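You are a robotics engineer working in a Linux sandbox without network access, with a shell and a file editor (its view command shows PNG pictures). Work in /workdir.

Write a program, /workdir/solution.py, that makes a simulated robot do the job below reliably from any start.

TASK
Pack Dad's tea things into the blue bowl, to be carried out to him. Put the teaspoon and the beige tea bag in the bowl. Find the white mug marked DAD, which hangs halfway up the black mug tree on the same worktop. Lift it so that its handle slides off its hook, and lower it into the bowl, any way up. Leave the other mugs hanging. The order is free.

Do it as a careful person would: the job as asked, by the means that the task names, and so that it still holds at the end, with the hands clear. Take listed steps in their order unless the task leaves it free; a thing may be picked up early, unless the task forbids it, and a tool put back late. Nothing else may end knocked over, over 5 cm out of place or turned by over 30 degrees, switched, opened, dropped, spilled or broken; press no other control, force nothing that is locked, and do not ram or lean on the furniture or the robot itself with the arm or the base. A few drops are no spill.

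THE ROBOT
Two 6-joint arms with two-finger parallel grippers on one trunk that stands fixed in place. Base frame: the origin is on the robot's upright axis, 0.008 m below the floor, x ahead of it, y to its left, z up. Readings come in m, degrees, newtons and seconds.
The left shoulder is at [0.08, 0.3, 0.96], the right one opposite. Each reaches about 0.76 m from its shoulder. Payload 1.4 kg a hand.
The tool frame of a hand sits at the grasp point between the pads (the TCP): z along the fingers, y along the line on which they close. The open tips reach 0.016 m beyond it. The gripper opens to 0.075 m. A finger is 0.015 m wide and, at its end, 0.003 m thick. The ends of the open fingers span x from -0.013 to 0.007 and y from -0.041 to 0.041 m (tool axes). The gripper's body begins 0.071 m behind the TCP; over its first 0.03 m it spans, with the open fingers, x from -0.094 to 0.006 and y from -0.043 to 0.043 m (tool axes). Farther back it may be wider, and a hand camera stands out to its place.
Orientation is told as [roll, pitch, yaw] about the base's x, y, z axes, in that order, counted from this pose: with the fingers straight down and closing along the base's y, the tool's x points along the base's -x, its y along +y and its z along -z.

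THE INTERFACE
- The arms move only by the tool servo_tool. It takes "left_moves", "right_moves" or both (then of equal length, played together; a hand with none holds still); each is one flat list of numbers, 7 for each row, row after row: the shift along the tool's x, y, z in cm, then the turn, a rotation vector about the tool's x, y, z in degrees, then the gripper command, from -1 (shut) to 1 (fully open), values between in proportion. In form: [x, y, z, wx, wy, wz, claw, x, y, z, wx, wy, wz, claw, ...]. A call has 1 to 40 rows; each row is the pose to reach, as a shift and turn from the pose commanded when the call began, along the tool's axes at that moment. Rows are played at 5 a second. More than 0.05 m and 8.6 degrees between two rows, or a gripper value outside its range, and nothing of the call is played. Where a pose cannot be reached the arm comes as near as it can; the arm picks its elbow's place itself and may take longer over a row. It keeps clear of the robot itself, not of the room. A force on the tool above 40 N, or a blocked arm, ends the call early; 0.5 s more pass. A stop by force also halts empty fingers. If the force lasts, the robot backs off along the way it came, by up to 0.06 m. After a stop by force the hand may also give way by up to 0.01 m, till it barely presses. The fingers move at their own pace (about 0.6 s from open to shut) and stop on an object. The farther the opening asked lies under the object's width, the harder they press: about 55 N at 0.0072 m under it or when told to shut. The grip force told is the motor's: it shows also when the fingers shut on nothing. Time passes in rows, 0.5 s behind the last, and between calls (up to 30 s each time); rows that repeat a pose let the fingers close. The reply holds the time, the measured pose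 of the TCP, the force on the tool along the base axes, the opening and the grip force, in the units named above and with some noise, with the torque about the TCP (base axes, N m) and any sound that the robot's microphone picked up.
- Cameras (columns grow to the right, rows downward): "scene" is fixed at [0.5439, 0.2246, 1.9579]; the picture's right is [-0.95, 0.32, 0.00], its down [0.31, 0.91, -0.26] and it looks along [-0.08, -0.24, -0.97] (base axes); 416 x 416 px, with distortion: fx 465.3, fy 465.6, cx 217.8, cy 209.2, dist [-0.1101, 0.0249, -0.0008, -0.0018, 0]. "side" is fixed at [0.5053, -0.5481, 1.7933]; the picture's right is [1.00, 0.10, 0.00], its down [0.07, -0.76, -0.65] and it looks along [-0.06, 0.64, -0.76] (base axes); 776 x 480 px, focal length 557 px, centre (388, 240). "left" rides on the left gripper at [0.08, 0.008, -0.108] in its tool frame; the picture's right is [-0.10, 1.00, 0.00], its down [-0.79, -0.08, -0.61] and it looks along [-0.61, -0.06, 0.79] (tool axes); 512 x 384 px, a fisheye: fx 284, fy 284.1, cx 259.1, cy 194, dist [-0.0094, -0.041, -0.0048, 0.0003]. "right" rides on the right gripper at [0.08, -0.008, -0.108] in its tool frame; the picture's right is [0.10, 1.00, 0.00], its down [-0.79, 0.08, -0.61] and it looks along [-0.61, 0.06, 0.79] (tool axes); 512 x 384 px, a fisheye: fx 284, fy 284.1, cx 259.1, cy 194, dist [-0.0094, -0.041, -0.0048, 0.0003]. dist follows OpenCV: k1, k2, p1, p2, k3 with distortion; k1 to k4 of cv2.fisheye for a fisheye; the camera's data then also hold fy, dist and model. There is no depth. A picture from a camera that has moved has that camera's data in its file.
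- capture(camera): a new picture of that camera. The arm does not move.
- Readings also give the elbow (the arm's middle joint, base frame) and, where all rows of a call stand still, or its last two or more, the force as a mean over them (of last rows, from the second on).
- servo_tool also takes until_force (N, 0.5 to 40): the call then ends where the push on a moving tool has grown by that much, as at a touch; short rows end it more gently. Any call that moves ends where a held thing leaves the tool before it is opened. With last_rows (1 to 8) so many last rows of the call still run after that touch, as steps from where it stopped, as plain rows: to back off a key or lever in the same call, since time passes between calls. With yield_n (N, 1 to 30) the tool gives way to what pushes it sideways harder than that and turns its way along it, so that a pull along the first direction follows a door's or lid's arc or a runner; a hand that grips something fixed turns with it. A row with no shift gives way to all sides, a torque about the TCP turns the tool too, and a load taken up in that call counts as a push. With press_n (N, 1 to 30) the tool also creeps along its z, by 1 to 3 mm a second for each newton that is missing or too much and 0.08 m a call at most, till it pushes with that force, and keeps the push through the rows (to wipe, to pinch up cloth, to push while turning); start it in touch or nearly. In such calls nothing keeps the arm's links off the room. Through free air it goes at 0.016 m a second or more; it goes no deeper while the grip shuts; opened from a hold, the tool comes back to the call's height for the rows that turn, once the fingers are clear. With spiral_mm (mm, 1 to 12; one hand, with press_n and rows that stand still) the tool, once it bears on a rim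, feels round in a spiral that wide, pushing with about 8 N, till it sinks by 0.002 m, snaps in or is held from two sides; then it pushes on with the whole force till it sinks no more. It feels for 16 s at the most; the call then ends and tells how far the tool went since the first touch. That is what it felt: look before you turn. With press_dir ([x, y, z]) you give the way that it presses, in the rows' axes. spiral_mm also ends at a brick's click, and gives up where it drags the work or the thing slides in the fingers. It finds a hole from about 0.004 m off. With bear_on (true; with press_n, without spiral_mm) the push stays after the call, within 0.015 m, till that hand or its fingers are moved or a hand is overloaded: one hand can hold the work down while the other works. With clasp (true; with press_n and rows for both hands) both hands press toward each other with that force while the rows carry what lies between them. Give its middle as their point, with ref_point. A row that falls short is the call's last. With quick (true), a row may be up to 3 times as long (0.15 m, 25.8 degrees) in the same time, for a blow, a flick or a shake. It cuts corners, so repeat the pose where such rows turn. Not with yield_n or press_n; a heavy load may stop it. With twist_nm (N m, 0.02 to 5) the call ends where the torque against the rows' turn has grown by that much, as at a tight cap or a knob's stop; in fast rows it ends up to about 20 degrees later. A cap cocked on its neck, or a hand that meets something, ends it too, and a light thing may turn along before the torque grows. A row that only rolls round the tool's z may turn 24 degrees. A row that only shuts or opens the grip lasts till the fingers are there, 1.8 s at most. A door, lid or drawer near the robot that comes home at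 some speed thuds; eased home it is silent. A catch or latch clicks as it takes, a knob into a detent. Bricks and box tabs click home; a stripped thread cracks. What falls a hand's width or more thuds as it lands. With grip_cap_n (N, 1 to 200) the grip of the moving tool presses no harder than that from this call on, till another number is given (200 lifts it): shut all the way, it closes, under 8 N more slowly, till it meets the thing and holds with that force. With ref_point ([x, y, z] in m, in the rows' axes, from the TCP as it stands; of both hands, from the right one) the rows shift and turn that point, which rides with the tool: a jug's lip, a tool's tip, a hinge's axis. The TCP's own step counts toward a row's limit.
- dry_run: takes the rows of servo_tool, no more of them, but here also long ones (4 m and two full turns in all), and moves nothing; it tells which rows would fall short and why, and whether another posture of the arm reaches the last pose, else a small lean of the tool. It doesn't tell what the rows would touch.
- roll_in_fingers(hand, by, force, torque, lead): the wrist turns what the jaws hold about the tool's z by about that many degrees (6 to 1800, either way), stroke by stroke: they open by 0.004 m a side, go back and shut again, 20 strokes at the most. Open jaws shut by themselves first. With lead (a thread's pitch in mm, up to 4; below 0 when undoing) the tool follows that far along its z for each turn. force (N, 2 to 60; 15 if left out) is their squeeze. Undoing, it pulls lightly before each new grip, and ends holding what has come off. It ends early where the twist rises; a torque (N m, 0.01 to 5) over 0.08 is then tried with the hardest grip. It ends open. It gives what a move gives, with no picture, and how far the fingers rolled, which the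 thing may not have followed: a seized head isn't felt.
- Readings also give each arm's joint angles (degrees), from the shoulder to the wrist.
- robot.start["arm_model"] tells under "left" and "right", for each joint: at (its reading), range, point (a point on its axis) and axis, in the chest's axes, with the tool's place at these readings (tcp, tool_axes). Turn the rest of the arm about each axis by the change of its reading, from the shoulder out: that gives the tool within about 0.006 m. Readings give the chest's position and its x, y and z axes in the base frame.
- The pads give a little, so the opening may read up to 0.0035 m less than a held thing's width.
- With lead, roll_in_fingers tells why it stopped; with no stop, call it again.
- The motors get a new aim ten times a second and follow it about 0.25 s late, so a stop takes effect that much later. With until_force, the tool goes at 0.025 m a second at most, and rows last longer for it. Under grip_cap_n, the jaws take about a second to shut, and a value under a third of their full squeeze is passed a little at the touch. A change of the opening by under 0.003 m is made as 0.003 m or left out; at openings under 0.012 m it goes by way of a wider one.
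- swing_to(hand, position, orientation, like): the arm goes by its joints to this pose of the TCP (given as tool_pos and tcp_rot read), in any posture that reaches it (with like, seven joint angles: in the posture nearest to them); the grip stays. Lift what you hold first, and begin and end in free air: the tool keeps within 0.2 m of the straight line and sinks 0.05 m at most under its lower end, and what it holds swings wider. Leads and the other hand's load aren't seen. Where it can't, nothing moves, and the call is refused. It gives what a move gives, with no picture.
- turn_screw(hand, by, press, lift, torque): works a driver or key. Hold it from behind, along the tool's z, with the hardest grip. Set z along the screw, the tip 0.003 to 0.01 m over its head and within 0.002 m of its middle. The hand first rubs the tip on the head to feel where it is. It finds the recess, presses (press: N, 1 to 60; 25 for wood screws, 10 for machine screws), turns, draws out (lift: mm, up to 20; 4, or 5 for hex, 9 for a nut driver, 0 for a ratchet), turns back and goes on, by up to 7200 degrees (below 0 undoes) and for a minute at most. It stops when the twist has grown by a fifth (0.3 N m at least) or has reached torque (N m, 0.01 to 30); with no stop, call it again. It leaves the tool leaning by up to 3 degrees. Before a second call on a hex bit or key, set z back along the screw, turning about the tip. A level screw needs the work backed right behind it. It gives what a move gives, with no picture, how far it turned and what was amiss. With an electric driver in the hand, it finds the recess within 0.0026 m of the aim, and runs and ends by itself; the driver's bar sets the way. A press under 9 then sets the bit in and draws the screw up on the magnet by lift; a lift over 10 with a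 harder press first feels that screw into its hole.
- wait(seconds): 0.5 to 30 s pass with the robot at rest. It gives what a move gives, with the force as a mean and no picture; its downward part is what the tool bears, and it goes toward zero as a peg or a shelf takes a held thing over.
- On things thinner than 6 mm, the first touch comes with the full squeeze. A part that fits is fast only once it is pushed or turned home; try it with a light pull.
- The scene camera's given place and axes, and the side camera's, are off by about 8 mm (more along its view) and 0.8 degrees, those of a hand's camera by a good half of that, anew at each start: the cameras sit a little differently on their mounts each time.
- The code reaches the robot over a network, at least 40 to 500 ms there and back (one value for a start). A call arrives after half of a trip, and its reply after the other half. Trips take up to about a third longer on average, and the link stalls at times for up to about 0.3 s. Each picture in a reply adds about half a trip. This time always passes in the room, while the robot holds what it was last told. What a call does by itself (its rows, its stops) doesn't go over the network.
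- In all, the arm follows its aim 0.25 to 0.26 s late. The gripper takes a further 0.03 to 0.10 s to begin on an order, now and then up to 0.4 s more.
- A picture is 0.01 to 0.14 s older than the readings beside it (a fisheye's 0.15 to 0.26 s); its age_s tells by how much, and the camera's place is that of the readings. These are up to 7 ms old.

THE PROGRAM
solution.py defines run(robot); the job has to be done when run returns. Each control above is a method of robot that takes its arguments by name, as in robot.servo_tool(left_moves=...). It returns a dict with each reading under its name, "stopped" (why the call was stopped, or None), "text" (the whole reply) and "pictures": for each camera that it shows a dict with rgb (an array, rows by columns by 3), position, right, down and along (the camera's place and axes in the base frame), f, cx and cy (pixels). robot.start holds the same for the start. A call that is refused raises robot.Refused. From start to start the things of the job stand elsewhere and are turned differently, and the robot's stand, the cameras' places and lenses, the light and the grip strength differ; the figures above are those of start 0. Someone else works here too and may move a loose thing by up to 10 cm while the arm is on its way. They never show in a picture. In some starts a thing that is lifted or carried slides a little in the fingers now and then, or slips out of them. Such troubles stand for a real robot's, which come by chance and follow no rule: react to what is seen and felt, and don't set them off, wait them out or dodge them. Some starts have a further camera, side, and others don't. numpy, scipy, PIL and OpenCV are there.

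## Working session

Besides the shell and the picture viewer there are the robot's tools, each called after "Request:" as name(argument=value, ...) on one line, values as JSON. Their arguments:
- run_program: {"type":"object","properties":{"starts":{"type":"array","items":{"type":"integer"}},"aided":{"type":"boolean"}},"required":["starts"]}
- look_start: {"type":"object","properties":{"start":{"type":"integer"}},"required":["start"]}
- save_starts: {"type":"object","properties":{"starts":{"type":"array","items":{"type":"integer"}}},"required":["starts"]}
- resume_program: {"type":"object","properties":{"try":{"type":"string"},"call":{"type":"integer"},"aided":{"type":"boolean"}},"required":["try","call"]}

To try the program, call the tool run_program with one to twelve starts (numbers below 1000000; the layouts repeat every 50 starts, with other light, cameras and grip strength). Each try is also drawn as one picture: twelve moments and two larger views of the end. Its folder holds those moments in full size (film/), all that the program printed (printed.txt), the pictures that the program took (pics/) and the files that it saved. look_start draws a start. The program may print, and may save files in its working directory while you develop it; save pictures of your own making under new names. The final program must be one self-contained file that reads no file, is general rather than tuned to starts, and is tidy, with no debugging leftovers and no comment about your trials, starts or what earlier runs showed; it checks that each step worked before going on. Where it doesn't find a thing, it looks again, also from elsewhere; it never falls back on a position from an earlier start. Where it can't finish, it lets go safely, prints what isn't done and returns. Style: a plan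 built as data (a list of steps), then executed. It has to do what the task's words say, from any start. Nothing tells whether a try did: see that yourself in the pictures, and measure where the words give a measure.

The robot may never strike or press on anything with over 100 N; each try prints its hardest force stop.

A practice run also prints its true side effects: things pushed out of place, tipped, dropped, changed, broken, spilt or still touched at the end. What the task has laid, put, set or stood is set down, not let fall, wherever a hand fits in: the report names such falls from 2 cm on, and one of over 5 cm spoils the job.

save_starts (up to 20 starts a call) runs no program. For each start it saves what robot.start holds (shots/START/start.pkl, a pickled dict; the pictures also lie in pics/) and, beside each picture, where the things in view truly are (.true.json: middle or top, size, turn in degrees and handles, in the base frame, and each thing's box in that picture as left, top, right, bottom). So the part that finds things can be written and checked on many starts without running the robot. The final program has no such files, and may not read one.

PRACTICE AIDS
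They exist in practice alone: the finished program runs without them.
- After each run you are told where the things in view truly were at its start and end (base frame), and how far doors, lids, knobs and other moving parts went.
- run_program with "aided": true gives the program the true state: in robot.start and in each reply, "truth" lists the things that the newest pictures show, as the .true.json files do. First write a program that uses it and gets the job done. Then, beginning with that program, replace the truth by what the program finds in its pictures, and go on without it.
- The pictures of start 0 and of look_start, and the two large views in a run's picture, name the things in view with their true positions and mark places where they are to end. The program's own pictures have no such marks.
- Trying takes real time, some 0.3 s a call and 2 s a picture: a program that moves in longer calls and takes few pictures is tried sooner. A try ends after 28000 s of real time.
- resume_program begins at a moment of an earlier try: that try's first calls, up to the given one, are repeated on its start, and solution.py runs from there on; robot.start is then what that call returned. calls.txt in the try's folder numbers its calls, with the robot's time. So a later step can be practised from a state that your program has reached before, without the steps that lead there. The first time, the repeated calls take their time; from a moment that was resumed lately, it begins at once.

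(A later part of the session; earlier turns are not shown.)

```bash
cd /workdir && cat src/f_planning* src/g_arm*
```

```text
# ---------------------------------------------------------------------------------- planning

# The jaws' opening before and width after shutting; the thing's pose in the tool's axes; and the
# tool's poses: where it shuts, where it comes from, and by which way it leaves.
Grip = namedtuple("Grip", "opening width hold at hover way_out")

# Ways to pinch a flat thing: spots along it and across the jaws, turns, and the skew and lean that cost 1.
Pinch = namedtuple("Pinch", "opening width cost spots offsets turns skew lean")
PINCHES = {"tea bag": [Pinch(FULL_OPENING, 0.046, 0, [0], (-0.012, 0, 0.012), (0, 90, 180, 270), 6, 2),
                       Pinch(0.064, 0.046, 2, [0], (-0.022, -0.012, 0, 0.02), (0, 90, 180, 270), 3, 2)],
           "teaspoon": [Pinch(0.046, 0.025, 0, [0.044], [0], (0, 180), 18, 4),
                        Pinch(0.026, 0.007, 0.7, (-0.058, -0.04, -0.02, 0), [0], (0, 180), 7, 2)]}

SKIN = {
    "tea bag": BAG,
    "teaspoon": np.vstack([SPOON_HEAD[::3], [(0.044, 0, 0), (0.055, 0, 0.002)],
                           np.linspace((-0.064, 0, 0), (0.024, 0, 0), 23)]),
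    "mug": np.vstack([lathe([(MUG_RADIUS, 0)], 24), lathe([(0.0393, 0.046), (0.038, 0.09)], 12),
                      MUG_HANDLE + X * HANDLE_RADIUS])}
MIDDLE = {"tea bag": 0.003 * Z, "teaspoon": 0.003 * Z, "mug": MUG_MIDDLE}
SLACK = 0.018       # by how much the jaws open to let go
FINGERTIP = np.array([0.001, 0, 0.014])
HOOK_LIFT, SPOON_ROOM = 0.108, 0.011
OVER_RIM = {"tea bag": 0.065, "teaspoon": 0.078, "mug": 0.065}      # how far over its place a thing comes in
BOWL_INSIDE = np.array([(0, 0.009), (0.032, 0.009), (0.045, 0.013), (0.053, 0.018), (0.062, 0.031),
                        (0.067, 0.046), (0.071, BOWL_HEIGHT)])


def short_of(wanted, value, scale):
    return (np.maximum(wanted - value, 0) / scale) ** 2


def reach_cost(side, tools):
    room = joint_room(joints_for(side, tools))
    return np.where(room > 0, short_of(12, room, 10), np.inf)


def clearance(world, side, q, carried, skip=()):
    centres, radii = arm_balls(side, q, carried)
    return (world.distance(centres, (side, *skip)) - radii).min(-1)


def crowding(world, side, tools, opening, skip, load=np.zeros((0, 3))):
    """The cost of tool poses for how near they come to anything; fingers and load may touch what is in skip."""
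    fingers = world.distance(place(tools, np.vstack([finger_balls(opening)[:, :3], load])), (side, *skip)).min(-1)
    rest = clearance(world, side, joints_for(side, tools), HAND_BALLS, world.borne_by(side))
    cost = short_of(0.012, fingers, 0.007) + short_of(0.02, rest, 0.01)
    return np.where((fingers > 0.001) & (rest > 0.003), cost, np.inf)


def blindness(world, side, tools, targets, skip=()):
    """The cost of tool poses for how near anything comes to the camera's line of sight."""
    line = np.linspace(targets, origin(tools @ world.mount[side]), 30)[4:]
    return short_of(0.012, world.distance(line, (side, "worktop", *skip)).min(0), 0.006)


def from_edge(world, points):
    """How far points lie inside the worktop's edges."""
    spot = place(inv(world.pose("room")), points)
    return np.minimum(spot[..., 0], -spot[..., 1])


def cheapest(costs, further_cost, count=1, batch=60, limit=3000):
    """The indices and totals of the cheapest entries, once further_cost(indices) is added."""
    order = np.argsort(costs)[:min(limit, np.isfinite(costs).sum())]
    totals = np.full(len(costs), np.inf)
    for first in range(0, len(order), batch):
        if (totals < costs[order[first]]).sum() >= count:
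            break
        chosen = order[first:first + batch]
        totals[chosen] = costs[chosen] + further_cost(chosen)
    best = np.argsort(totals)[:min(count, np.isfinite(totals).sum())]
    return best, totals[best]


def way_from_under(world, name):
    """The shortest shift along the worktop that draws a flat thing clear of whatever overhangs it."""
    ways = lathe([(distance, 0) for distance in np.arange(0, 0.13, 0.01)], 24)
    points = place(shift(ways) @ along(Z, (0.015, 0.03, 0.045))[:, None] @ world.pose(name), SKIN[name])
    room = world.distance(points, (name, "worktop", *SIDES)).min((0, 2))
    return ways[np.argmin(length(ways) / 0.01 + short_of(0.005, room, 0.002))]


def pinches(world, name, pinch):
    """Grips from above on a flat thing, the fingertips on the worktop, and their costs."""
    spot, offset, turn, skew, lean, tilt = combinations(pinch.spots, pinch.offsets, pinch.turns, np.linspace(-2.5, 2.5, 7),
                                                        np.linspace(-3, 3, 7), np.arange(-50, 76, 5.0))
    site = along(X, spot) @ about(Z, turn) @ along(X, offset)
    stance = about(X, lean * pinch.lean) @ about(Y, -tilt) @ FINGERS_DOWN @ shift(-FINGERTIP)
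    fingers = finger_balls(pinch.opening)[:, :3]
    stance = along(Z, -place(stance, fingers)[..., 2].min(-1)) @ stance
    tools = levelled(world.pose(name)) @ site @ about(Z, skew * pinch.skew) @ stance
    costs = pinch.cost + short_of(0, spot, 0.035) + (offset / 0.015) ** 2 + 0.5 * skew**2 + lean**2 + (tilt / 45) ** 2
    tips = place(tools, FINGERTIP + np.outer((-0.5, 0.5), pinch.opening * Y))
    costs += 3 * (from_edge(world, tips).min(1) < 0.003)
    costs += short_of(tilt, 50, 7)      # the camera would see the thing edge-on
    hover = shift(0.025 * (Z - tools[:, :3, 2])) @ tools
    draw = way_from_under(world, name)
    way_out = shift(draw) @ np.stack([along(Z, 0.004) @ tools, hover] if draw.any() else [hover], 1)
    return Grip(pinch.opening, pinch.width, inv(site @ stance), tools, hover, way_out), costs


def handle_grips(world):
    """Grips on the handle of the hanging mug, with the way up and off the hook, and their costs."""
    dip, skew = combinations(np.arange(-10, 41, 5.0), (-10, 0, 10))
    pose = world.pose("mug")
    stance = shift((0.0715, 0, 0.042)) @ about(Z, 180 + skew) @ about(Y, dip - 90) @ FINGERS_DOWN @ shift((0.008, 0, 0.008))
    tools = pose @ stance
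    outward = unit(pose[:3, 0] * (1, 1, 0))
    way = [0.008 * outward + 0.025 * Z, 0.012 * outward + HOOK_LIFT * Z, 0.09 * outward + HOOK_LIFT * Z]
    return (Grip(0.04, 0.012, inv(stance), tools, tools @ along(Z, -0.06), shift(way) @ tools[:, None]),
            (skew / 6) ** 2 + (dip / 50) ** 2)


def placings(name):
    """Poses for a thing in the bowl, before they are brought down onto it."""
    turns = np.arange(0, 360, 15)
    if name == "tea bag":
        turn, pitch, roll, x, y = combinations(turns, *[np.arange(-30, 31, 10)] * 2, *[(-0.01, 0, 0.01)] * 2)
    elif name == "teaspoon":
        turn, pitch, roll, x, y = combinations(turns, (19, 26, 33), np.arange(-45, 46, 15),
                                               (-0.03, -0.022, -0.014), (-0.027, -0.015, 0.015, 0.027))
    else:
        turn, pitch, roll, x, y = combinations(turns, np.arange(-60, 8, 7.5), (-20, -10, 0, 10, 20),
                                               np.arange(-0.024, 0.007, 0.006), np.arange(-0.018, 0.019, 0.006))
    return about(Z, turn) @ shift(np.c_[x, y, 0 * x]) @ about(Y, pitch) @ about(X, roll) @ shift(-MIDDLE[name])


def depth_in_bowl(points, spoon=None):
    """How far each point, in the bowl's axes, lies under its inner surface or under a spoon in it."""
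    depth = np.interp(length(points[..., :2]), *BOWL_INSIDE.T) - points[..., 2]
    if spoon is not None:
        x, y, z = np.moveaxis(place(inv(levelled(spoon)), points), -1, 0)
        over = (np.abs(x) < 0.065 * length(spoon[:2, 0])) & (np.abs(y) < SPOON_ROOM)
        depth = np.maximum(depth, np.where(over, 0.003 + x * spoon[2, 0] / length(spoon[:2, 0]) - z, -1))
    return depth


def settled(spoon):
    """The pose in which a spoon rests at that spot of the bowl."""
    poses = levelled(spoon) @ about(Y, np.arange(-10, 41, 2))
    poses = along(Z, depth_in_bowl(place(poses, SKIN["teaspoon"])).max(-1)) @ poses
    return poses[poses[:, 2, 3].argmin()]


def choose_placing(world, side, name, hold, width):
    """The tool pose that leaves a thing, held at the pose hold, lowest in the bowl, and its cost."""
    bowl = shift(origin(world.pose("bowl")))
    spoon = settled(inv(bowl) @ world.pose("teaspoon")) if world.bearer.get("teaspoon") == "bowl" else None
    poses = placings(name)
    poses = poses[np.isfinite(reach_cost(side, bowl @ along(Z, 0.05) @ poses @ inv(hold)))]
    fingers = place(inv(hold), finger_balls(width + SLACK)[:, :3])
    rest = depth_in_bowl(place(poses, SKIN[name]), spoon).max(-1)
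    raised = np.maximum(rest, depth_in_bowl(place(poses, fingers), spoon).max(-1) + 0.002)
    poses = along(Z, raised) @ poses
    off_centre, height = radial(place(poses, MIDDLE[name][None])[:, 0]).T
    tools = bowl @ poses @ inv(hold)
    above = along(Z, OVER_RIM[name]) @ tools
    costs = (height + raised - rest) / 0.007 + short_of(off_centre, 0.038, 0.006)
    costs += reach_cost(side, tools) + reach_cost(side, above)
    if name == "teaspoon":      # it is least in the mug's way along the bowl's side, its head low
        aside = np.abs(origin(inv(levelled(poses)))[:, 1])
        costs += place(poses, SPOON_SPINE)[:, 1, 2] / 0.005 + short_of(0.027, aside, 0.006)

    def further(i):
        skip = ("bowl", name, *world.borne_by("bowl"))
        return sum(crowding(world, side, t[i], width + SLACK, skip, place(hold, SKIN[name])) for t in (tools, above))

    best, totals = cheapest(costs, further, limit=900)
    return (tools[best[0]], totals[0]) if len(best) else (None, np.inf)


def choose_approach(world, side, name, above):
    """A tool pose level with the one above the bowl, the held thing beside the bowl and the bowl in view."""
    bowl, tool = origin(world.pose("bowl")), world.tool(side)
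    load = place(inv(tool) @ world.pose(name), SKIN[name])
    ways = lathe([(0, 0), (0.12, 0), (0.15, 0), (0.18, 0)], 24)
    tools = shift(ways) @ above
    points = place(tools, load)
    ahead = unit(origin(inv(tools @ world.mount[side]) @ shift(bowl)))[:, 2]
    costs = (reach_cost(side, tools) + apart(tools, tool)[0] / 0.05 + short_of(0.85, ahead, 0.15)
             + short_of(0.11, length((points - bowl)[..., :2]).min(1), 0.018)
             + short_of(0.04, from_edge(world, points), 0.009).mean(1))
    for part in (0.35, 0.7, 1):
        costs += crowding(world, side, shift(part * ways) @ above, world.width[side], [name], load)
    return tools[costs.argmin()]


def choose_grip(world, name, failed):
    """The hand and grip that are the safest to take and to set down in the bowl; failed holds count against."""
    kinds = [handle_grips(world)] if name == "mug" else [pinches(world, name, pinch) for pinch in PINCHES[name]]
    best, lowest = None, np.inf
    for (grips, costs), side in product(kinds, SIDES):
        def further(i):
            tools = np.array([grips.at[i], grips.hover[i], grips.way_out[i, 0]])
            load = place(np.array([grips.at[i], grips.way_out[i, -1]]) @ grips.hold[i], SKIN[name])
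            at, coming, going = crowding(world, side, tools, grips.opening, (name, "worktop"))
            return (at + np.maximum(coming, going)
                    + short_of(0.004, world.distance(load, (name, "worktop", side)).min(2), 0.004).sum(0)
                    + blindness(world, side, grips.at[i], origin(grips.at[i]), [name]))

        costs = costs + reach_cost(side, grips.at) + reach_cost(side, grips.hover) + reach_cost(side, grips.way_out).max(1)
        for hold in failed:
            distance, angle = apart(inv(grips.hold), inv(hold))
            costs += (distance < 0.02) * (0.4 + short_of(20, angle, 25))
        tried = []
        for i, cost in zip(*cheapest(costs, further, count=120)):
            if len(tried) < 8 and all(apart(tool, grips.at[i])[1] > 12 for tool in tried):
                tried.append(grips.at[i])
                cost += choose_placing(world, side, name, grips.hold[i], grips.width)[1] / 2
                if cost < lowest:
                    best, lowest = (side, Grip(*grips[:2], *(poses[i] for poses in grips[2:]))), cost
    if best is None:
        raise Setback(f"found no safe grip on the {name}")
    return best


def choose_retreat(world, side, distance):
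    """A tool pose up and back from the present one."""
    tool = world.tool(side)
    upward, part = combinations(np.linspace(0, 1, 5), (1, 0.7, 0.4))
    ways = distance * part[:, None] * unit(np.outer(upward, Z) - np.outer(1 - upward, tool[:3, 2]))
    tools = shift(np.multiply.outer((0.25, 0.5, 1), ways)) @ tool
    room = clearance(world, side, joints_for(side, tools), np.vstack([HAND_BALLS, finger_balls(world.width[side])]), SKIN)
    costs = short_of(0.012, room, 0.006).sum(0) + reach_cost(side, tools[-1]) + 4 * (upward - 0.5) ** 2 - 4 * part
    return tools[-1, costs.argmin()] if np.isfinite(costs.min()) else tool


def choose_viewpoint(world, side, target, facing, avoid, margin):
    """A tool pose from which the hand's camera sees the target, if it can from the way it is facing."""
    bearing = np.degrees(np.arctan2(*(target - SHOULDER * (1, SIDES[side], 1))[1::-1]))
    swing, tilt, roll, away = combinations(np.arange(-60, 61, 15), np.arange(20, 101, 10), (-45, 0, 45),
                                           (0.2, 0.25, 0.3, 0.37, 0.45, 0.55))
    spot = origin(world.mount[side]) + np.outer(away, unit(np.array([-0.33, 0, 0.94])))
    tools = shift(target) @ about(Z, bearing + swing) @ about(Y, -tilt) @ FINGERS_DOWN @ about(Z, roll) @ shift(-spot)
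    eyes = origin(tools @ world.mount[side])
    costs = (reach_cost(side, tools) + (away / 0.25) ** 2 + (roll / 60) ** 2 + (swing / 70) ** 2
             + 5 * (1 - unit(eyes - target) @ facing))
    for eye in avoid:
        costs += short_of(0.15, length(eyes - eye), 0.05)

    def further(i):
        carried = np.vstack([HAND_BALLS, finger_balls(FULL_OPENING)])
        room = clearance(world, side, joints_for(side, tools[i]), carried)
        return np.where(room > margin, blindness(world, side, tools[i], target), np.inf)

    best, totals = cheapest(costs, further)
    return (tools[best[0]], totals[0]) if len(best) else (None, np.inf)


def choose_route(world, side, goal, carried):
    """Joint angles along a smooth, clear way to the goal; a load is kept over the worktop."""
    start, end = world.joints(side), joints_for(side, goal)
    if joint_room(end) < -4:
        raise Setback("the pose is out of reach")
    load = world.borne_by(side)
    ends = clearance(world, side, np.array([start, end]), carried, load)

    def route(bends, count):
        s = np.linspace(0, 1, count)[:, None]
        return start + s * (end - start) + np.sin(np.pi * s * (1, 2, 3)) @ bends

    def judge(q):
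        tcp = origin(links(side, q)[-1])
        gone = np.c_[np.zeros(len(q)), np.cumsum(length(np.diff(tcp, axis=1)) + length(np.diff(q, axis=1)) / 1500, 1)]
        wanted = np.minimum(0.035, np.minimum(ends[0] + 0.3 * gone, ends[1] + 0.3 * (gone[:, -1:] - gone)))
        room = clearance(world, side, q, carried, load)
        cost = short_of(wanted, room, 0.006) + short_of(min(0, joint_room(start)), joint_room(q), 2)
        rise = [tcp[:, [k], 2] + 1.2 * length((tcp - tcp[:, [k]])[..., :2]) for k in (0, -1)]
        cost += short_of(np.minimum(np.minimum(*rise), world.height() + 0.11), tcp[..., 2], 0.025)
        if load:
            cost += short_of(0.04, from_edge(world, tcp), 0.04)
        return 4 * gone[:, -1] + cost.mean(1), room.min(1)

    rng = np.random.default_rng()
    bends = np.zeros((3, 6))
    size = np.clip(length(end - start) / 4, 4, 25)
    for scale in size * np.geomspace(1, 0.1, 14):
        trials = bends + scale * rng.normal(size=(40, 3, 6)) * [[1], [0.4], [0.2]] * np.linspace(0, 1, 40)[:, None, None]
        bends = trials[np.argmin(judge(route(trials, 20))[0])]
    q = route(bends, 100)
    if judge(q[None])[1][0] < min(0.008, ends.min() - 0.003):
        raise Setback("found no clear way for the arm")
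    return q


# ------------------------------------------------------------------------------------ motion

STIFFNESS = np.radians([80, 80, 80, 10, 10, 10])            # N m for each degree that a joint trails
FRICTION = np.array([0.19, 0.72, 0.46, 0.36, 0.34, 0.28])   # degrees that a moving joint trails


class Arm:
    """Moves one arm to true poses, making up for its joints' errors, friction and sag."""

    def __init__(self, robot, world, side):
        self.robot, self.world, self.side = robot, world, side
        self.aim = world.reading[side]
        self.opening = FULL_OPENING
        self.sense = np.zeros(6)                # which way each joint last went
        self.bias = np.zeros(6)                 # what each joint has lately fallen short
        self.weight, self.weight_at = 0.0, np.zeros(3)

    def tool(self):
        return self.world.tool(self.side)

    def as_read(self, tool):
        """What the joints would read with the tool truly at this pose."""
        play = twist(self.world.part(self.side + " play"))
        return joints_for(self.side, tool @ inv(play)) - self.world.part(self.side)

    def sag(self, q):
        """By how much each joint gives way under a load of one newton."""
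        tools = links(self.side, q[:, None] + 0.01 * np.eye(7, 6, -1))[-1]
        heights = place(tools, self.weight_at[None])[..., 0, 2]
        return (heights[:, 1:] - heights[:, :1]) / np.radians(0.01) / STIFFNESS

    def shortfall(self, goal):
        """The joints' turns that lead on to a near pose, kept small where the arm is almost straight."""
        weights = (1000, 1000, 1000, 4, 4, 4)
        tools = links(self.side, self.world.joints(self.side) + 0.01 * np.eye(7, 6, -1))[-1]
        slopes = untwist(inv(tools[0]) @ tools[1:]) * weights / 0.01
        return np.linalg.solve(slopes @ slopes.T + np.eye(6), slopes @ (untwist(inv(self.tool()) @ goal) * weights))

    def send(self, aims, **options):
        for part in np.array_split(aims, len(aims) // 31 + 1):
            moves = untwist(inv(self.aim) @ part) * (100, 100, 100, 1, 1, 1)
            rows = np.c_[moves, np.full(len(part), 2 * self.opening / FULL_OPENING - 1)]
            try:
                reply = self.robot.servo_tool(**{f"{self.side}_moves": rows.ravel().tolist()}, **options)
            except self.robot.Refused as refusal:
                raise Setback(f"the move was refused: {refusal}") from None
            self.world.note(reply)
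            self.aim = self.world.reading[self.side] if reply["stopped"] else part[-1]
            if reply["stopped"]:
                raise Setback(reply["stopped"])

    def follow(self, tools, weight=None):
        """Go on from the first pose through the others, a row each, and take up or shed weight."""
        q = self.as_read(tools)
        senses = [self.sense]
        for turn in np.diff(q, axis=0):
            senses.append(np.clip(senses[-1] + turn / 0.1, -1, 1))
        weights = np.linspace(self.weight, self.weight if weight is None else weight, len(q))
        self.sense, self.weight = senses[-1], weights[-1]
        aims = [self.aim]
        for aim in links(self.side, q + self.bias + senses * FRICTION + weights[:, None] * self.sag(q))[-1][1:]:
            distance, angle = apart(aims[-1], aim)
            aims.extend(between(aims[-1], aim, 2 + int(max(distance / 0.045, angle / 8)))[1:])
        self.send(np.array(aims[1:] + aims[-1:]))

    def check_arrival(self, goal, within):
        """Stop pushing if the tool has not come that near to the goal."""
        if apart(self.tool(), goal)[0] > within:
            self.bias = np.zeros(6)
            self.follow(np.array([self.tool()] * 2))
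            raise Setback("the hand does not get to its place")

    def play(self, path, step):
        """Go along a dense path, easing in and out."""
        distance, angle = apart(path[:-1], path[1:])
        run = np.r_[0, np.cumsum(np.maximum(distance / step, angle / 4.5) + 1e-9)]
        s = np.linspace(0, 1, int(1.5 * run[-1]) + 2)
        chosen = np.searchsorted(run, (s - 0.5 * np.sin(2 * np.pi * s) / (2 * np.pi)) * run[-1])
        self.follow(path[np.minimum(chosen, len(path) - 1)])
        self.check_arrival(path[-1], 0.035)

    def travel(self, goal, stop_short=0.0):
        """Go through free air to a pose, or to a point of the way that much before it."""
        carried = [HAND_BALLS, finger_balls(max(self.opening, self.world.width[self.side]))]
        load = self.world.borne_by(self.side)
        carried += [balls(place(inv(self.tool()) @ self.world.pose(name), SKIN[name]), 0) for name in load]
        tools = links(self.side, choose_route(self.world, self.side, goal, np.vstack(carried)))[-1]
        tools = tools[:1 + np.argmax(apart(tools, tools[-1])[0] < stop_short + 1e-6)]
        if len(tools) > 1:
            self.bias = self.bias / 2
            self.play(tools, 0.022 if load else 0.032)

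    def glide(self, goal, step=0.012, within=0.015):
        """Go straight to a pose, and learn from each miss until the tool is within that distance or is held up."""
        before, miss = self.bias, np.zeros(3)
        for _ in range(5):
            self.play(between(self.tool(), goal, 60), step)
            self.bias = np.clip(self.bias + 0.7 * self.shortfall(goal), -2.5, 2.5)
            last_miss, miss = miss, origin(goal) - origin(self.tool())
            if length(miss) < within:
                return
            if length(miss) > 0.0075 and miss @ last_miss > 0.85 * last_miss @ last_miss:
                break
        self.bias = before
        self.check_arrival(goal, within + 0.003)

    def lower(self, goal, doubt, push=0.005):
        """Step down until the tool stays push behind, or is doubt under the goal; tell how far over it that is."""
        step = 0.003
        gap = self.tool()[2, 3] - goal[2, 3]
        for height in np.arange(gap - step, -doubt - push - step, -step):
            self.follow(along(Z, (height + step, height)) @ goal)
            before, gap = gap, self.tool()[2, 3] - goal[2, 3]
            if before - gap < step / 2 and gap - height > (push if height < -push else 0.012):
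                break
        return gap

    def bear(self, weight):
        """Take up or shed a load's weight without moving."""
        if weight != self.weight:
            self.bias = np.zeros(6)
            self.follow(np.array([self.tool()] * 8), weight)

    def jaws(self, opening, force=200):
        """Open or shut the fingers, and wait until they stand still."""
        self.opening = opening
        for rows in (5, 3, 3, 3, 3, 3):
            before = self.world.width[self.side]
            self.send(np.array([self.aim] * rows), grip_cap_n=force)
            if abs(self.world.width[self.side] - (opening or before)) < 0.001:
                break
```

```bash
cd /workdir && cat src/a_geometry* src/b_shapes* src/c_kinematics*
```

```text
"""Pack the tea bag, the teaspoon and the mug marked DAD into the blue bowl.

Things are found by fitting their outlines to the pictures. One Kalman filter holds their poses
together with the height of the worktop and the errors of the arms' joints and of the cameras.
Grips, placings and paths are chosen by reach and by clearance in that model of the room.

Poses are 4 x 4 matrices in the base frame, lengths are in metres and angles in degrees.
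"""
from collections import namedtuple
from itertools import product

import cv2
import numpy as np
from scipy.spatial.transform import Rotation

X, Y, Z = np.eye(3)
inv = np.linalg.inv


class Setback(Exception):
    """A step did not work out; it may be tried again."""


# ---------------------------------------------------------------------------------- geometry

def length(v):
    return np.sqrt(np.einsum("...i,...i", v, v))


def unit(v):
    return v / (length(v)[..., None] + 1e-12)


def shift(p):
    p = np.asarray(p, float)
    pose = np.tile(np.eye(4), p.shape[:-1] + (1, 1))
    pose[..., :3, 3] = p
    return pose


def along(axis, distance):
    return shift(np.multiply.outer(distance, axis))


def twist(m):
    """The pose for a shift m[:3] and a rotation vector m[3:]."""
    pose = shift(m[..., :3])
    turn = Rotation.from_rotvec(m[..., 3:].reshape(-1, 3), degrees=True)
    pose[..., :3, :3] = turn.as_matrix().reshape(m.shape[:-1] + (3, 3))
    return pose


def untwist(pose):
    turn = Rotation.from_matrix(pose[..., :3, :3].reshape(-1, 3, 3)).as_rotvec(degrees=True)
    return np.concatenate([pose[..., :3, 3], turn.reshape(pose.shape[:-2] + (3,))], -1)


def about(axis, angle):
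    return twist(np.multiply.outer(angle, np.r_[0, 0, 0, axis]))


def place(pose, points):
    """Points (n, 3) carried by a pose, or by each of many poses."""
    return points @ np.swapaxes(pose[..., :3, :3], -1, -2) + pose[..., None, :3, 3]


def origin(pose):
    return pose[..., :3, 3]


def between(start, end, count):
    """Poses on the straight way from one pose to another."""
    return start @ twist(np.linspace(0, 1, count)[:, None] * untwist(inv(start) @ end))


def apart(a, b):
    """The distance and the angle between poses."""
    m = untwist(inv(a) @ b)
    return length(m[..., :3]), length(m[..., 3:])


def combinations(*values):
    return [v.ravel() for v in np.meshgrid(*values, indexing="ij")]


def spread(metres, degrees):
    """The covariance of a pose, from the deviations along and about its axes."""
    return np.diag(np.r_[np.broadcast_to(metres, 3), np.broadcast_to(degrees, 3)] ** 2.0)


def lathe(profile, count=40):
    a = np.linspace(0, 2 * np.pi, count, endpoint=False)
    return np.vstack([np.c_[r * np.cos(a), r * np.sin(a), np.full(count, z)] for r, z in profile])


def block(xs, ys, zs):
    return np.transpose(combinations(xs, ys, zs)).astype(float)


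def to_box(points, low, high):
    d = np.maximum(low - points, points - high)
    return length(np.maximum(d, 0)) + np.minimum(d.max(-1), 0)


def to_path(points, path):
    nearest = np.inf
    for a, b in zip(path[:-1], path[1:]):
        t = np.clip((points - a) @ (b - a) / ((b - a) @ (b - a)), 0, 1)
        nearest = np.minimum(nearest, length(points - a - t[..., None] * (b - a)))
    return nearest


def radial(points):
    return np.stack([length(points[..., :2]), points[..., 2]], -1)


def to_cylinder(points, radius, low, high):
    return to_box(radial(points), (-radius, low), (radius, high))


def heading(pose):
    return np.degrees(np.arctan2(pose[..., 1, 0], pose[..., 0, 0]))


def levelled(pose):
    return shift(origin(pose)) @ about(Z, heading(pose))


# ------------------------------------------------------------------------------------ shapes
# An outline is an array (n, 3, 3): for each sample its point, its tangent and the mix of red,
# green and blue that is greater on the inner side of the edge than on the outer. A smaller mix
# asks for a stronger edge.

LIGHTER, DARKER = np.full(3, 1 / 3), np.full(3, -1 / 3)
REDDER, BLUER, BEIGER, GREYER = np.array([(1.0, 0, 0), (-1.5, 0, 1.4), (0.7, 0.7, -0.7), (-0.8, 0.3, 1.0)])

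# The bowl stands on its origin.
BOWL_OUTSIDE = lathe([(0.042, 0.003), (0.057, 0.015), (0.066, 0.03), (0.071, 0.045), (0.0755, 0.06)])
BOWL_RIM = lathe([(0.072, 0.06)])
BOWL_WALL = np.array([(0, 0.006), (0.034, 0.006), (0.046, 0.0105), (0.055, 0.0165),
                      (0.064, 0.0305), (0.069, 0.0455), (0.0735, 0.0585)])
BOWL_RADIUS, BOWL_HEIGHT = 0.072, 0.061

# The tea bag and the spoon lie on their origins; the spoon's head is at +x.
BAG_HALF = 0.027
BAG = np.vstack([block((-a, a), (-b, b), (0.001, 0.0065))
                 for a, b in ((BAG_HALF, BAG_HALF - 0.002), (BAG_HALF - 0.002, BAG_HALF))])
SPOON_HEAD = lathe([(1, 0)], 24) * (0.0209, 0.013, 0) + (0.0442, 0, 0.0065)
SPOON_HANDLE = np.vstack([block([x], (-half, half), (0, 0.0025)) for x, half in ((-0.065, 0.0057), (0.03, 0.0033))])
SPOON_SPINE = np.array([(-0.062, 0, 0), (0.044, 0, 0), (0.063, 0, 0.004)])

# A mug's origin is the middle of its mouth; its bottom is at +z and its handle at +x.
MUG_RADIUS, MUG_HEIGHT, HANDLE_RADIUS = 0.0405, 0.092, 0.005
MUG_BODY = lathe([(MUG_RADIUS, 0), (0.038, 0.088), (0.0368, 0.0908), (0.034, MUG_HEIGHT)])
MUG_MOUTH = lathe([(0.037, 0)])
MUG_HANDLE = np.array([(0.039, 0, 0.017), (0.058, 0, 0.016), (0.0675, 0, 0.021), (0.0715, 0, 0.028),
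                       (0.0715, 0, 0.053), (0.0685, 0, 0.0615), (0.06, 0, 0.0685), (0.039, 0, 0.073)])
MUG_MIDDLE = np.array([0, 0, MUG_HEIGHT / 2])

# The mug tree: where a mug hangs on each of its hooks.
HOOKS = [about(Z, bearing) @ shift((0.06, 0, height)) for bearing, height in
         ((165, 0.145), (30, 0.145), (110, 0.03), (230, 0.03), (290, 0.23))]
HALFWAY_HOOKS = (0, 1)

# The furniture, from the worktop's front left corner: x leads inward, y to the left.
WORKTOP = (0, -1.5, -0.038), (0.65, 0, 0)
FURNITURE = [((0.02, -1.5, -0.9), (0.65, 0, -0.038)),          # cabinet
             ((0.175, -0.82, 0), (0.65, -0.295, 0.285)),       # microwave
             ((0.13, -0.76, 0.03), (0.18, -0.61, 0.26)),       # its handle and dial
             ((0.27, -1.5, 0.47), (0.65, 0.05, 0.62))]         # lower part of the wall cupboard

# A finger's edge as the hand camera sees it, in tool axes with y counted from the pad.
FINGER_EDGE = np.array([(0.0067, 0.0202, -0.045), (0.0067, 0.0162, -0.035), (0.0067, 0.0095, -0.02),
                        (0.0067, 0.0045, 0), (0.0067, 0.002, 0.016), (0.002, 0, 0.016),
                        (-0.0068, 0, 0.012), (-0.0174, 0, 0), (-0.033, 0, -0.024)])
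FULL_OPENING = 0.075


def trace(path, eye, colour):
    """An outline along a path, sampled evenly as seen from the eye."""
    steps = length(np.diff(path, axis=0)) / length((path[1:] + path[:-1]) / 2 - eye)
    run = np.r_[0, np.cumsum(steps)]
    at = np.arange(0.5, np.clip(run[-1] / 0.012, 16, 110) // 1)
    at *= run[-1] / len(at)
    i = np.searchsorted(run, at) - 1
    edge = path[i + 1] - path[i]
    points = path[i] + edge * ((at - run[i]) / steps[i])[:, None]
    return np.stack([points, unit(edge), np.broadcast_to(colour, points.shape)], 1)


def rim_of(corners, eye):
    """The closed path that bounds a convex body as seen from the eye."""
    rays = corners - eye
    ahead = unit(unit(rays).mean(0))
    right = unit(np.cross(ahead, (0.3, 0.5, 0.81)))
    flat = np.c_[rays @ right, rays @ np.cross(ahead, right)] / np.maximum(rays @ ahead, 1e-3)[:, None]
    order = cv2.convexHull(1000 * flat.astype(np.float32), returnPoints=False)[:, 0]
    return corners[np.r_[order, order[0]]]


def silhouette(corners, eye, colour=LIGHTER):
    return trace(rim_of(corners, eye), eye, colour)


def moved(pose, outline):
    return np.stack([place(pose, outline[:, 0]), outline[:, 1] @ pose[:3, :3].T, outline[:, 2]], 1)


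def unhidden(outline, eye, distance):
    """The part of an outline that the thing itself does not hide."""
    probes = outline[:, :1] + unit(eye - outline[:, :1]) * np.r_[0.004:0.22:0.008][:, None]
    return outline[distance(probes).min(1) > -0.0015]


def bowl_outline(eye):
    """The blue outside and, from high enough, the edge of the white inside."""
    outside = silhouette(BOWL_OUTSIDE, eye, BLUER)
    if unit(eye - BOWL_HEIGHT * Z)[2] < 0.15:
        return outside[outside[:, 0, 2] > 0.02]
    return np.vstack([silhouette(BOWL_RIM, eye, REDDER), outside[::2]])


def bag_outline(eye):
    return silhouette(BAG, eye, BEIGER)


def spoon_outline(eye):
    head, handle = silhouette(SPOON_HEAD, eye, GREYER), silhouette(SPOON_HANDLE, eye, GREYER)
    return np.vstack([head[head[:, 0, 0] > 0.026], handle[handle[:, 0, 0] < 0.02]])


def mug_outline(eye):
    """The body, up to the near lip where the dark inside shows, and the handle where it stands out."""
    body, lip = silhouette(MUG_BODY, eye), trace(rim_of(MUG_MOUTH, eye)[::-1], eye, LIGHTER)
    parts = [body] if eye[2] > -0.01 else [body[body[:, 0, 2] > 0.001], lip[lip[:, 0] @ eye > 0]]
    for sign in (1, -1):
        side = trace(MUG_HANDLE[::sign], eye, LIGHTER)
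        side[:, 0] += HANDLE_RADIUS * unit(np.cross(side[:, 1], side[:, 0] - eye))
        parts.append(unhidden(side, 2 * side[:, :1] - eye, mug_distance))
    return unhidden(np.vstack(parts), eye, mug_distance)


def tree_outline(eye, hooks):
    mugs = np.vstack([moved(hook, mug_outline(place(inv(hook), eye)[0])) for hook in hooks])
    return unhidden(mugs, eye, lambda points: tree_distance(points, hooks))


def room_outline(eye):
    """The worktop's front and left edges; from beyond an edge its lower side bounds the wood."""
    front = np.linspace((0, -0.7, 0), (0, -0.01, 0), 24) + Z * WORKTOP[0][2] * (eye[0] < 0)
    left = np.linspace((0.01, 0, 0), (0.35, 0, 0), 12) + Z * WORKTOP[0][2] * (eye[1] > 0)
    return np.vstack([trace(front, eye, DARKER / 3), trace(left, eye, DARKER / 3)])


def fingers_outline(eye):
    edge = FINGER_EDGE + Y * FULL_OPENING / 2
    return np.vstack([trace(edge[::-1], eye, DARKER), trace(edge * (1, -1, 1), eye, DARKER)])


def bowl_distance(points):
    return to_path(radial(points), BOWL_WALL) - 0.003


def bag_distance(points):
    return to_box(points, BAG.min(0), BAG.max(0))


def spoon_distance(points):
    return to_path(points, SPOON_SPINE) - 0.003


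def mug_distance(points):
    body = to_cylinder(points, MUG_RADIUS, 0, MUG_HEIGHT) + 0.0025 * np.clip(points[..., 2] / MUG_HEIGHT, 0, 1)
    near = body < 0.08
    body[near] = np.minimum(body[near], to_path(points[near], MUG_HANDLE) - HANDLE_RADIUS)
    return body


def tree_distance(points, hooks):
    nearest = to_cylinder(points, 0.14, 0, 0.42)
    near = nearest < 0.06
    close = points[near]
    parts = [to_cylinder(close, 0.075, 0, 0.008), to_cylinder(close, 0.006, 0, 0.42),
             to_cylinder(close, 0.025, 0.37, 0.42)]
    nearest[near] = np.min(parts + [mug_distance(place(inv(hook), close)) for hook in hooks], 0)
    return nearest


def room_distance(points):
    return np.min([to_box(points, *box) for box in FURNITURE], 0)


def worktop_distance(points):
    return to_box(points, *WORKTOP)


# -------------------------------------------------------------------------------- kinematics

SIDES = {"left": 1, "right": -1}
SHOULDER = np.array([0.06, 0.3, 0.96])
SHOULDER_OFFSET, UPPER_ARM, FOREARM, WRIST = 0.02, 0.264, 0.2523, 0.0739
WRIST_TO_TCP = np.array([0.044, 0, 0.1663])
JOINT_LOW = np.array([-140, -80, 12, -70, -82, -112])
JOINT_HIGH = np.array([140, 110, 155, 98, 82, 112])
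FINGERS_DOWN = about(Y, 180)


def links(side, q):
    """The frames of shoulder, elbow, wrist pitch, wrist yaw and tool at the joint angles q."""
    q = np.moveaxis(q, -1, 0)
    shoulder = shift(SHOULDER * (1, SIDES[side], 1)) @ about(Z, q[0]) @ along(X, SHOULDER_OFFSET) @ about(Y, q[1])
    elbow = shoulder @ along(Z, UPPER_ARM) @ about(Y, q[2])
    pitch = elbow @ along(Z, FOREARM) @ about(Y, q[3])
    yaw = pitch @ along(Z, WRIST) @ about(X, q[4])
    return shoulder, elbow, pitch, yaw, yaw @ about(Z, q[5]) @ shift(WRIST_TO_TCP)


def joints_for(side, tool):
    """The joint angles for a tool pose; beyond reach the elbow comes out straight."""
    wrist = origin(tool @ shift(-WRIST_TO_TCP)) - SHOULDER * (1, SIDES[side], 1)
    bearing = np.arctan2(wrist[..., 1], wrist[..., 0])
    r = about(Z, -np.degrees(bearing)) @ tool
    pitch = (np.arctan2(r[..., 0, 2], r[..., 2, 2]) + 1) % (2 * np.pi) - 1
    out = length(wrist[..., :2]) - SHOULDER_OFFSET - WRIST * np.sin(pitch)
    up = wrist[..., 2] - WRIST * np.cos(pitch)
    bend = np.arccos(np.clip((out**2 + up**2 - UPPER_ARM**2 - FOREARM**2) / (2 * UPPER_ARM * FOREARM), -1, 1))
    lift = np.arctan2(out, up) - np.arctan2(FOREARM * np.sin(bend), UPPER_ARM + FOREARM * np.cos(bend))
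    yaw, roll = -np.arcsin(np.clip(r[..., 1, 2], -1, 1)), np.arctan2(r[..., 1, 0], r[..., 1, 1])
    return np.degrees(np.stack([bearing, lift, bend, pitch - lift - bend, yaw, roll], -1))


def joint_room(q):
    """How many degrees the joint nearest to a limit has left."""
    return np.minimum(q - JOINT_LOW, JOINT_HIGH - q).min(-1)


def read_tool(reply, side):
    pose = shift(reply[f"{side}_tool_pos"])
    pose[:3, :3] = Rotation.from_euler("xyz", reply[f"{side}_tcp_rot"], degrees=True).as_matrix()
    return pose @ FINGERS_DOWN


def balls(points, radius):
    return np.c_[points, np.broadcast_to(radius, len(points))]


def finger_balls(opening):
    one = np.vstack([FINGER_EDGE, [(-0.0068, 0.002, 0.012), (-0.012, 0.006, 0), (-0.02, 0.012, -0.024),
                                   (0.0067, 0.023, -0.05), (0.0067, 0.023, -0.07), (-0.05, 0, -0.04),
                                   (-0.03, 0.02, -0.05), (-0.06, 0.022, -0.052), (-0.09, 0.023, -0.058)]]) + Y * opening / 2
    return balls(np.vstack([one, one * (1, -1, 1)]), 0)


HAND_BALLS = np.vstack([
    balls(block(np.linspace(-0.084, -0.004, 4), np.linspace(-0.035, 0.035, 4), (-0.073, -0.092)), 0.012),
    balls(block([-0.044], [0], (-0.12, -0.15, -0.18)), 0.034),
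    balls(np.linspace((0, 0, -0.118), (0.06, 0, -0.118), 4), 0.012),
    balls([(0.083, 0, -0.113)], 0.022)])


def arm_balls(side, q, carried):
    """Balls (x, y, z, radius) that cover the arm, followed by those that ride on the tool."""
    shoulder, elbow, pitch, yaw, tool = links(side, q)
    parts = [(shoulder, balls(np.outer((0.09, 0.18, UPPER_ARM), Z), 0.055)),
             (elbow, balls(np.outer(np.linspace(0.05, FOREARM, 5), Z), 0.05)),
             (yaw, balls([(0, 0, -0.03), (0, 0, 0), (-0.045, 0, 0)], 0.038)),
             (tool, carried)]
    centres = np.concatenate([place(pose, part[:, :3]) for pose, part in parts], -2)
    return centres, np.concatenate([part[:, 3] for _, part in parts])
```

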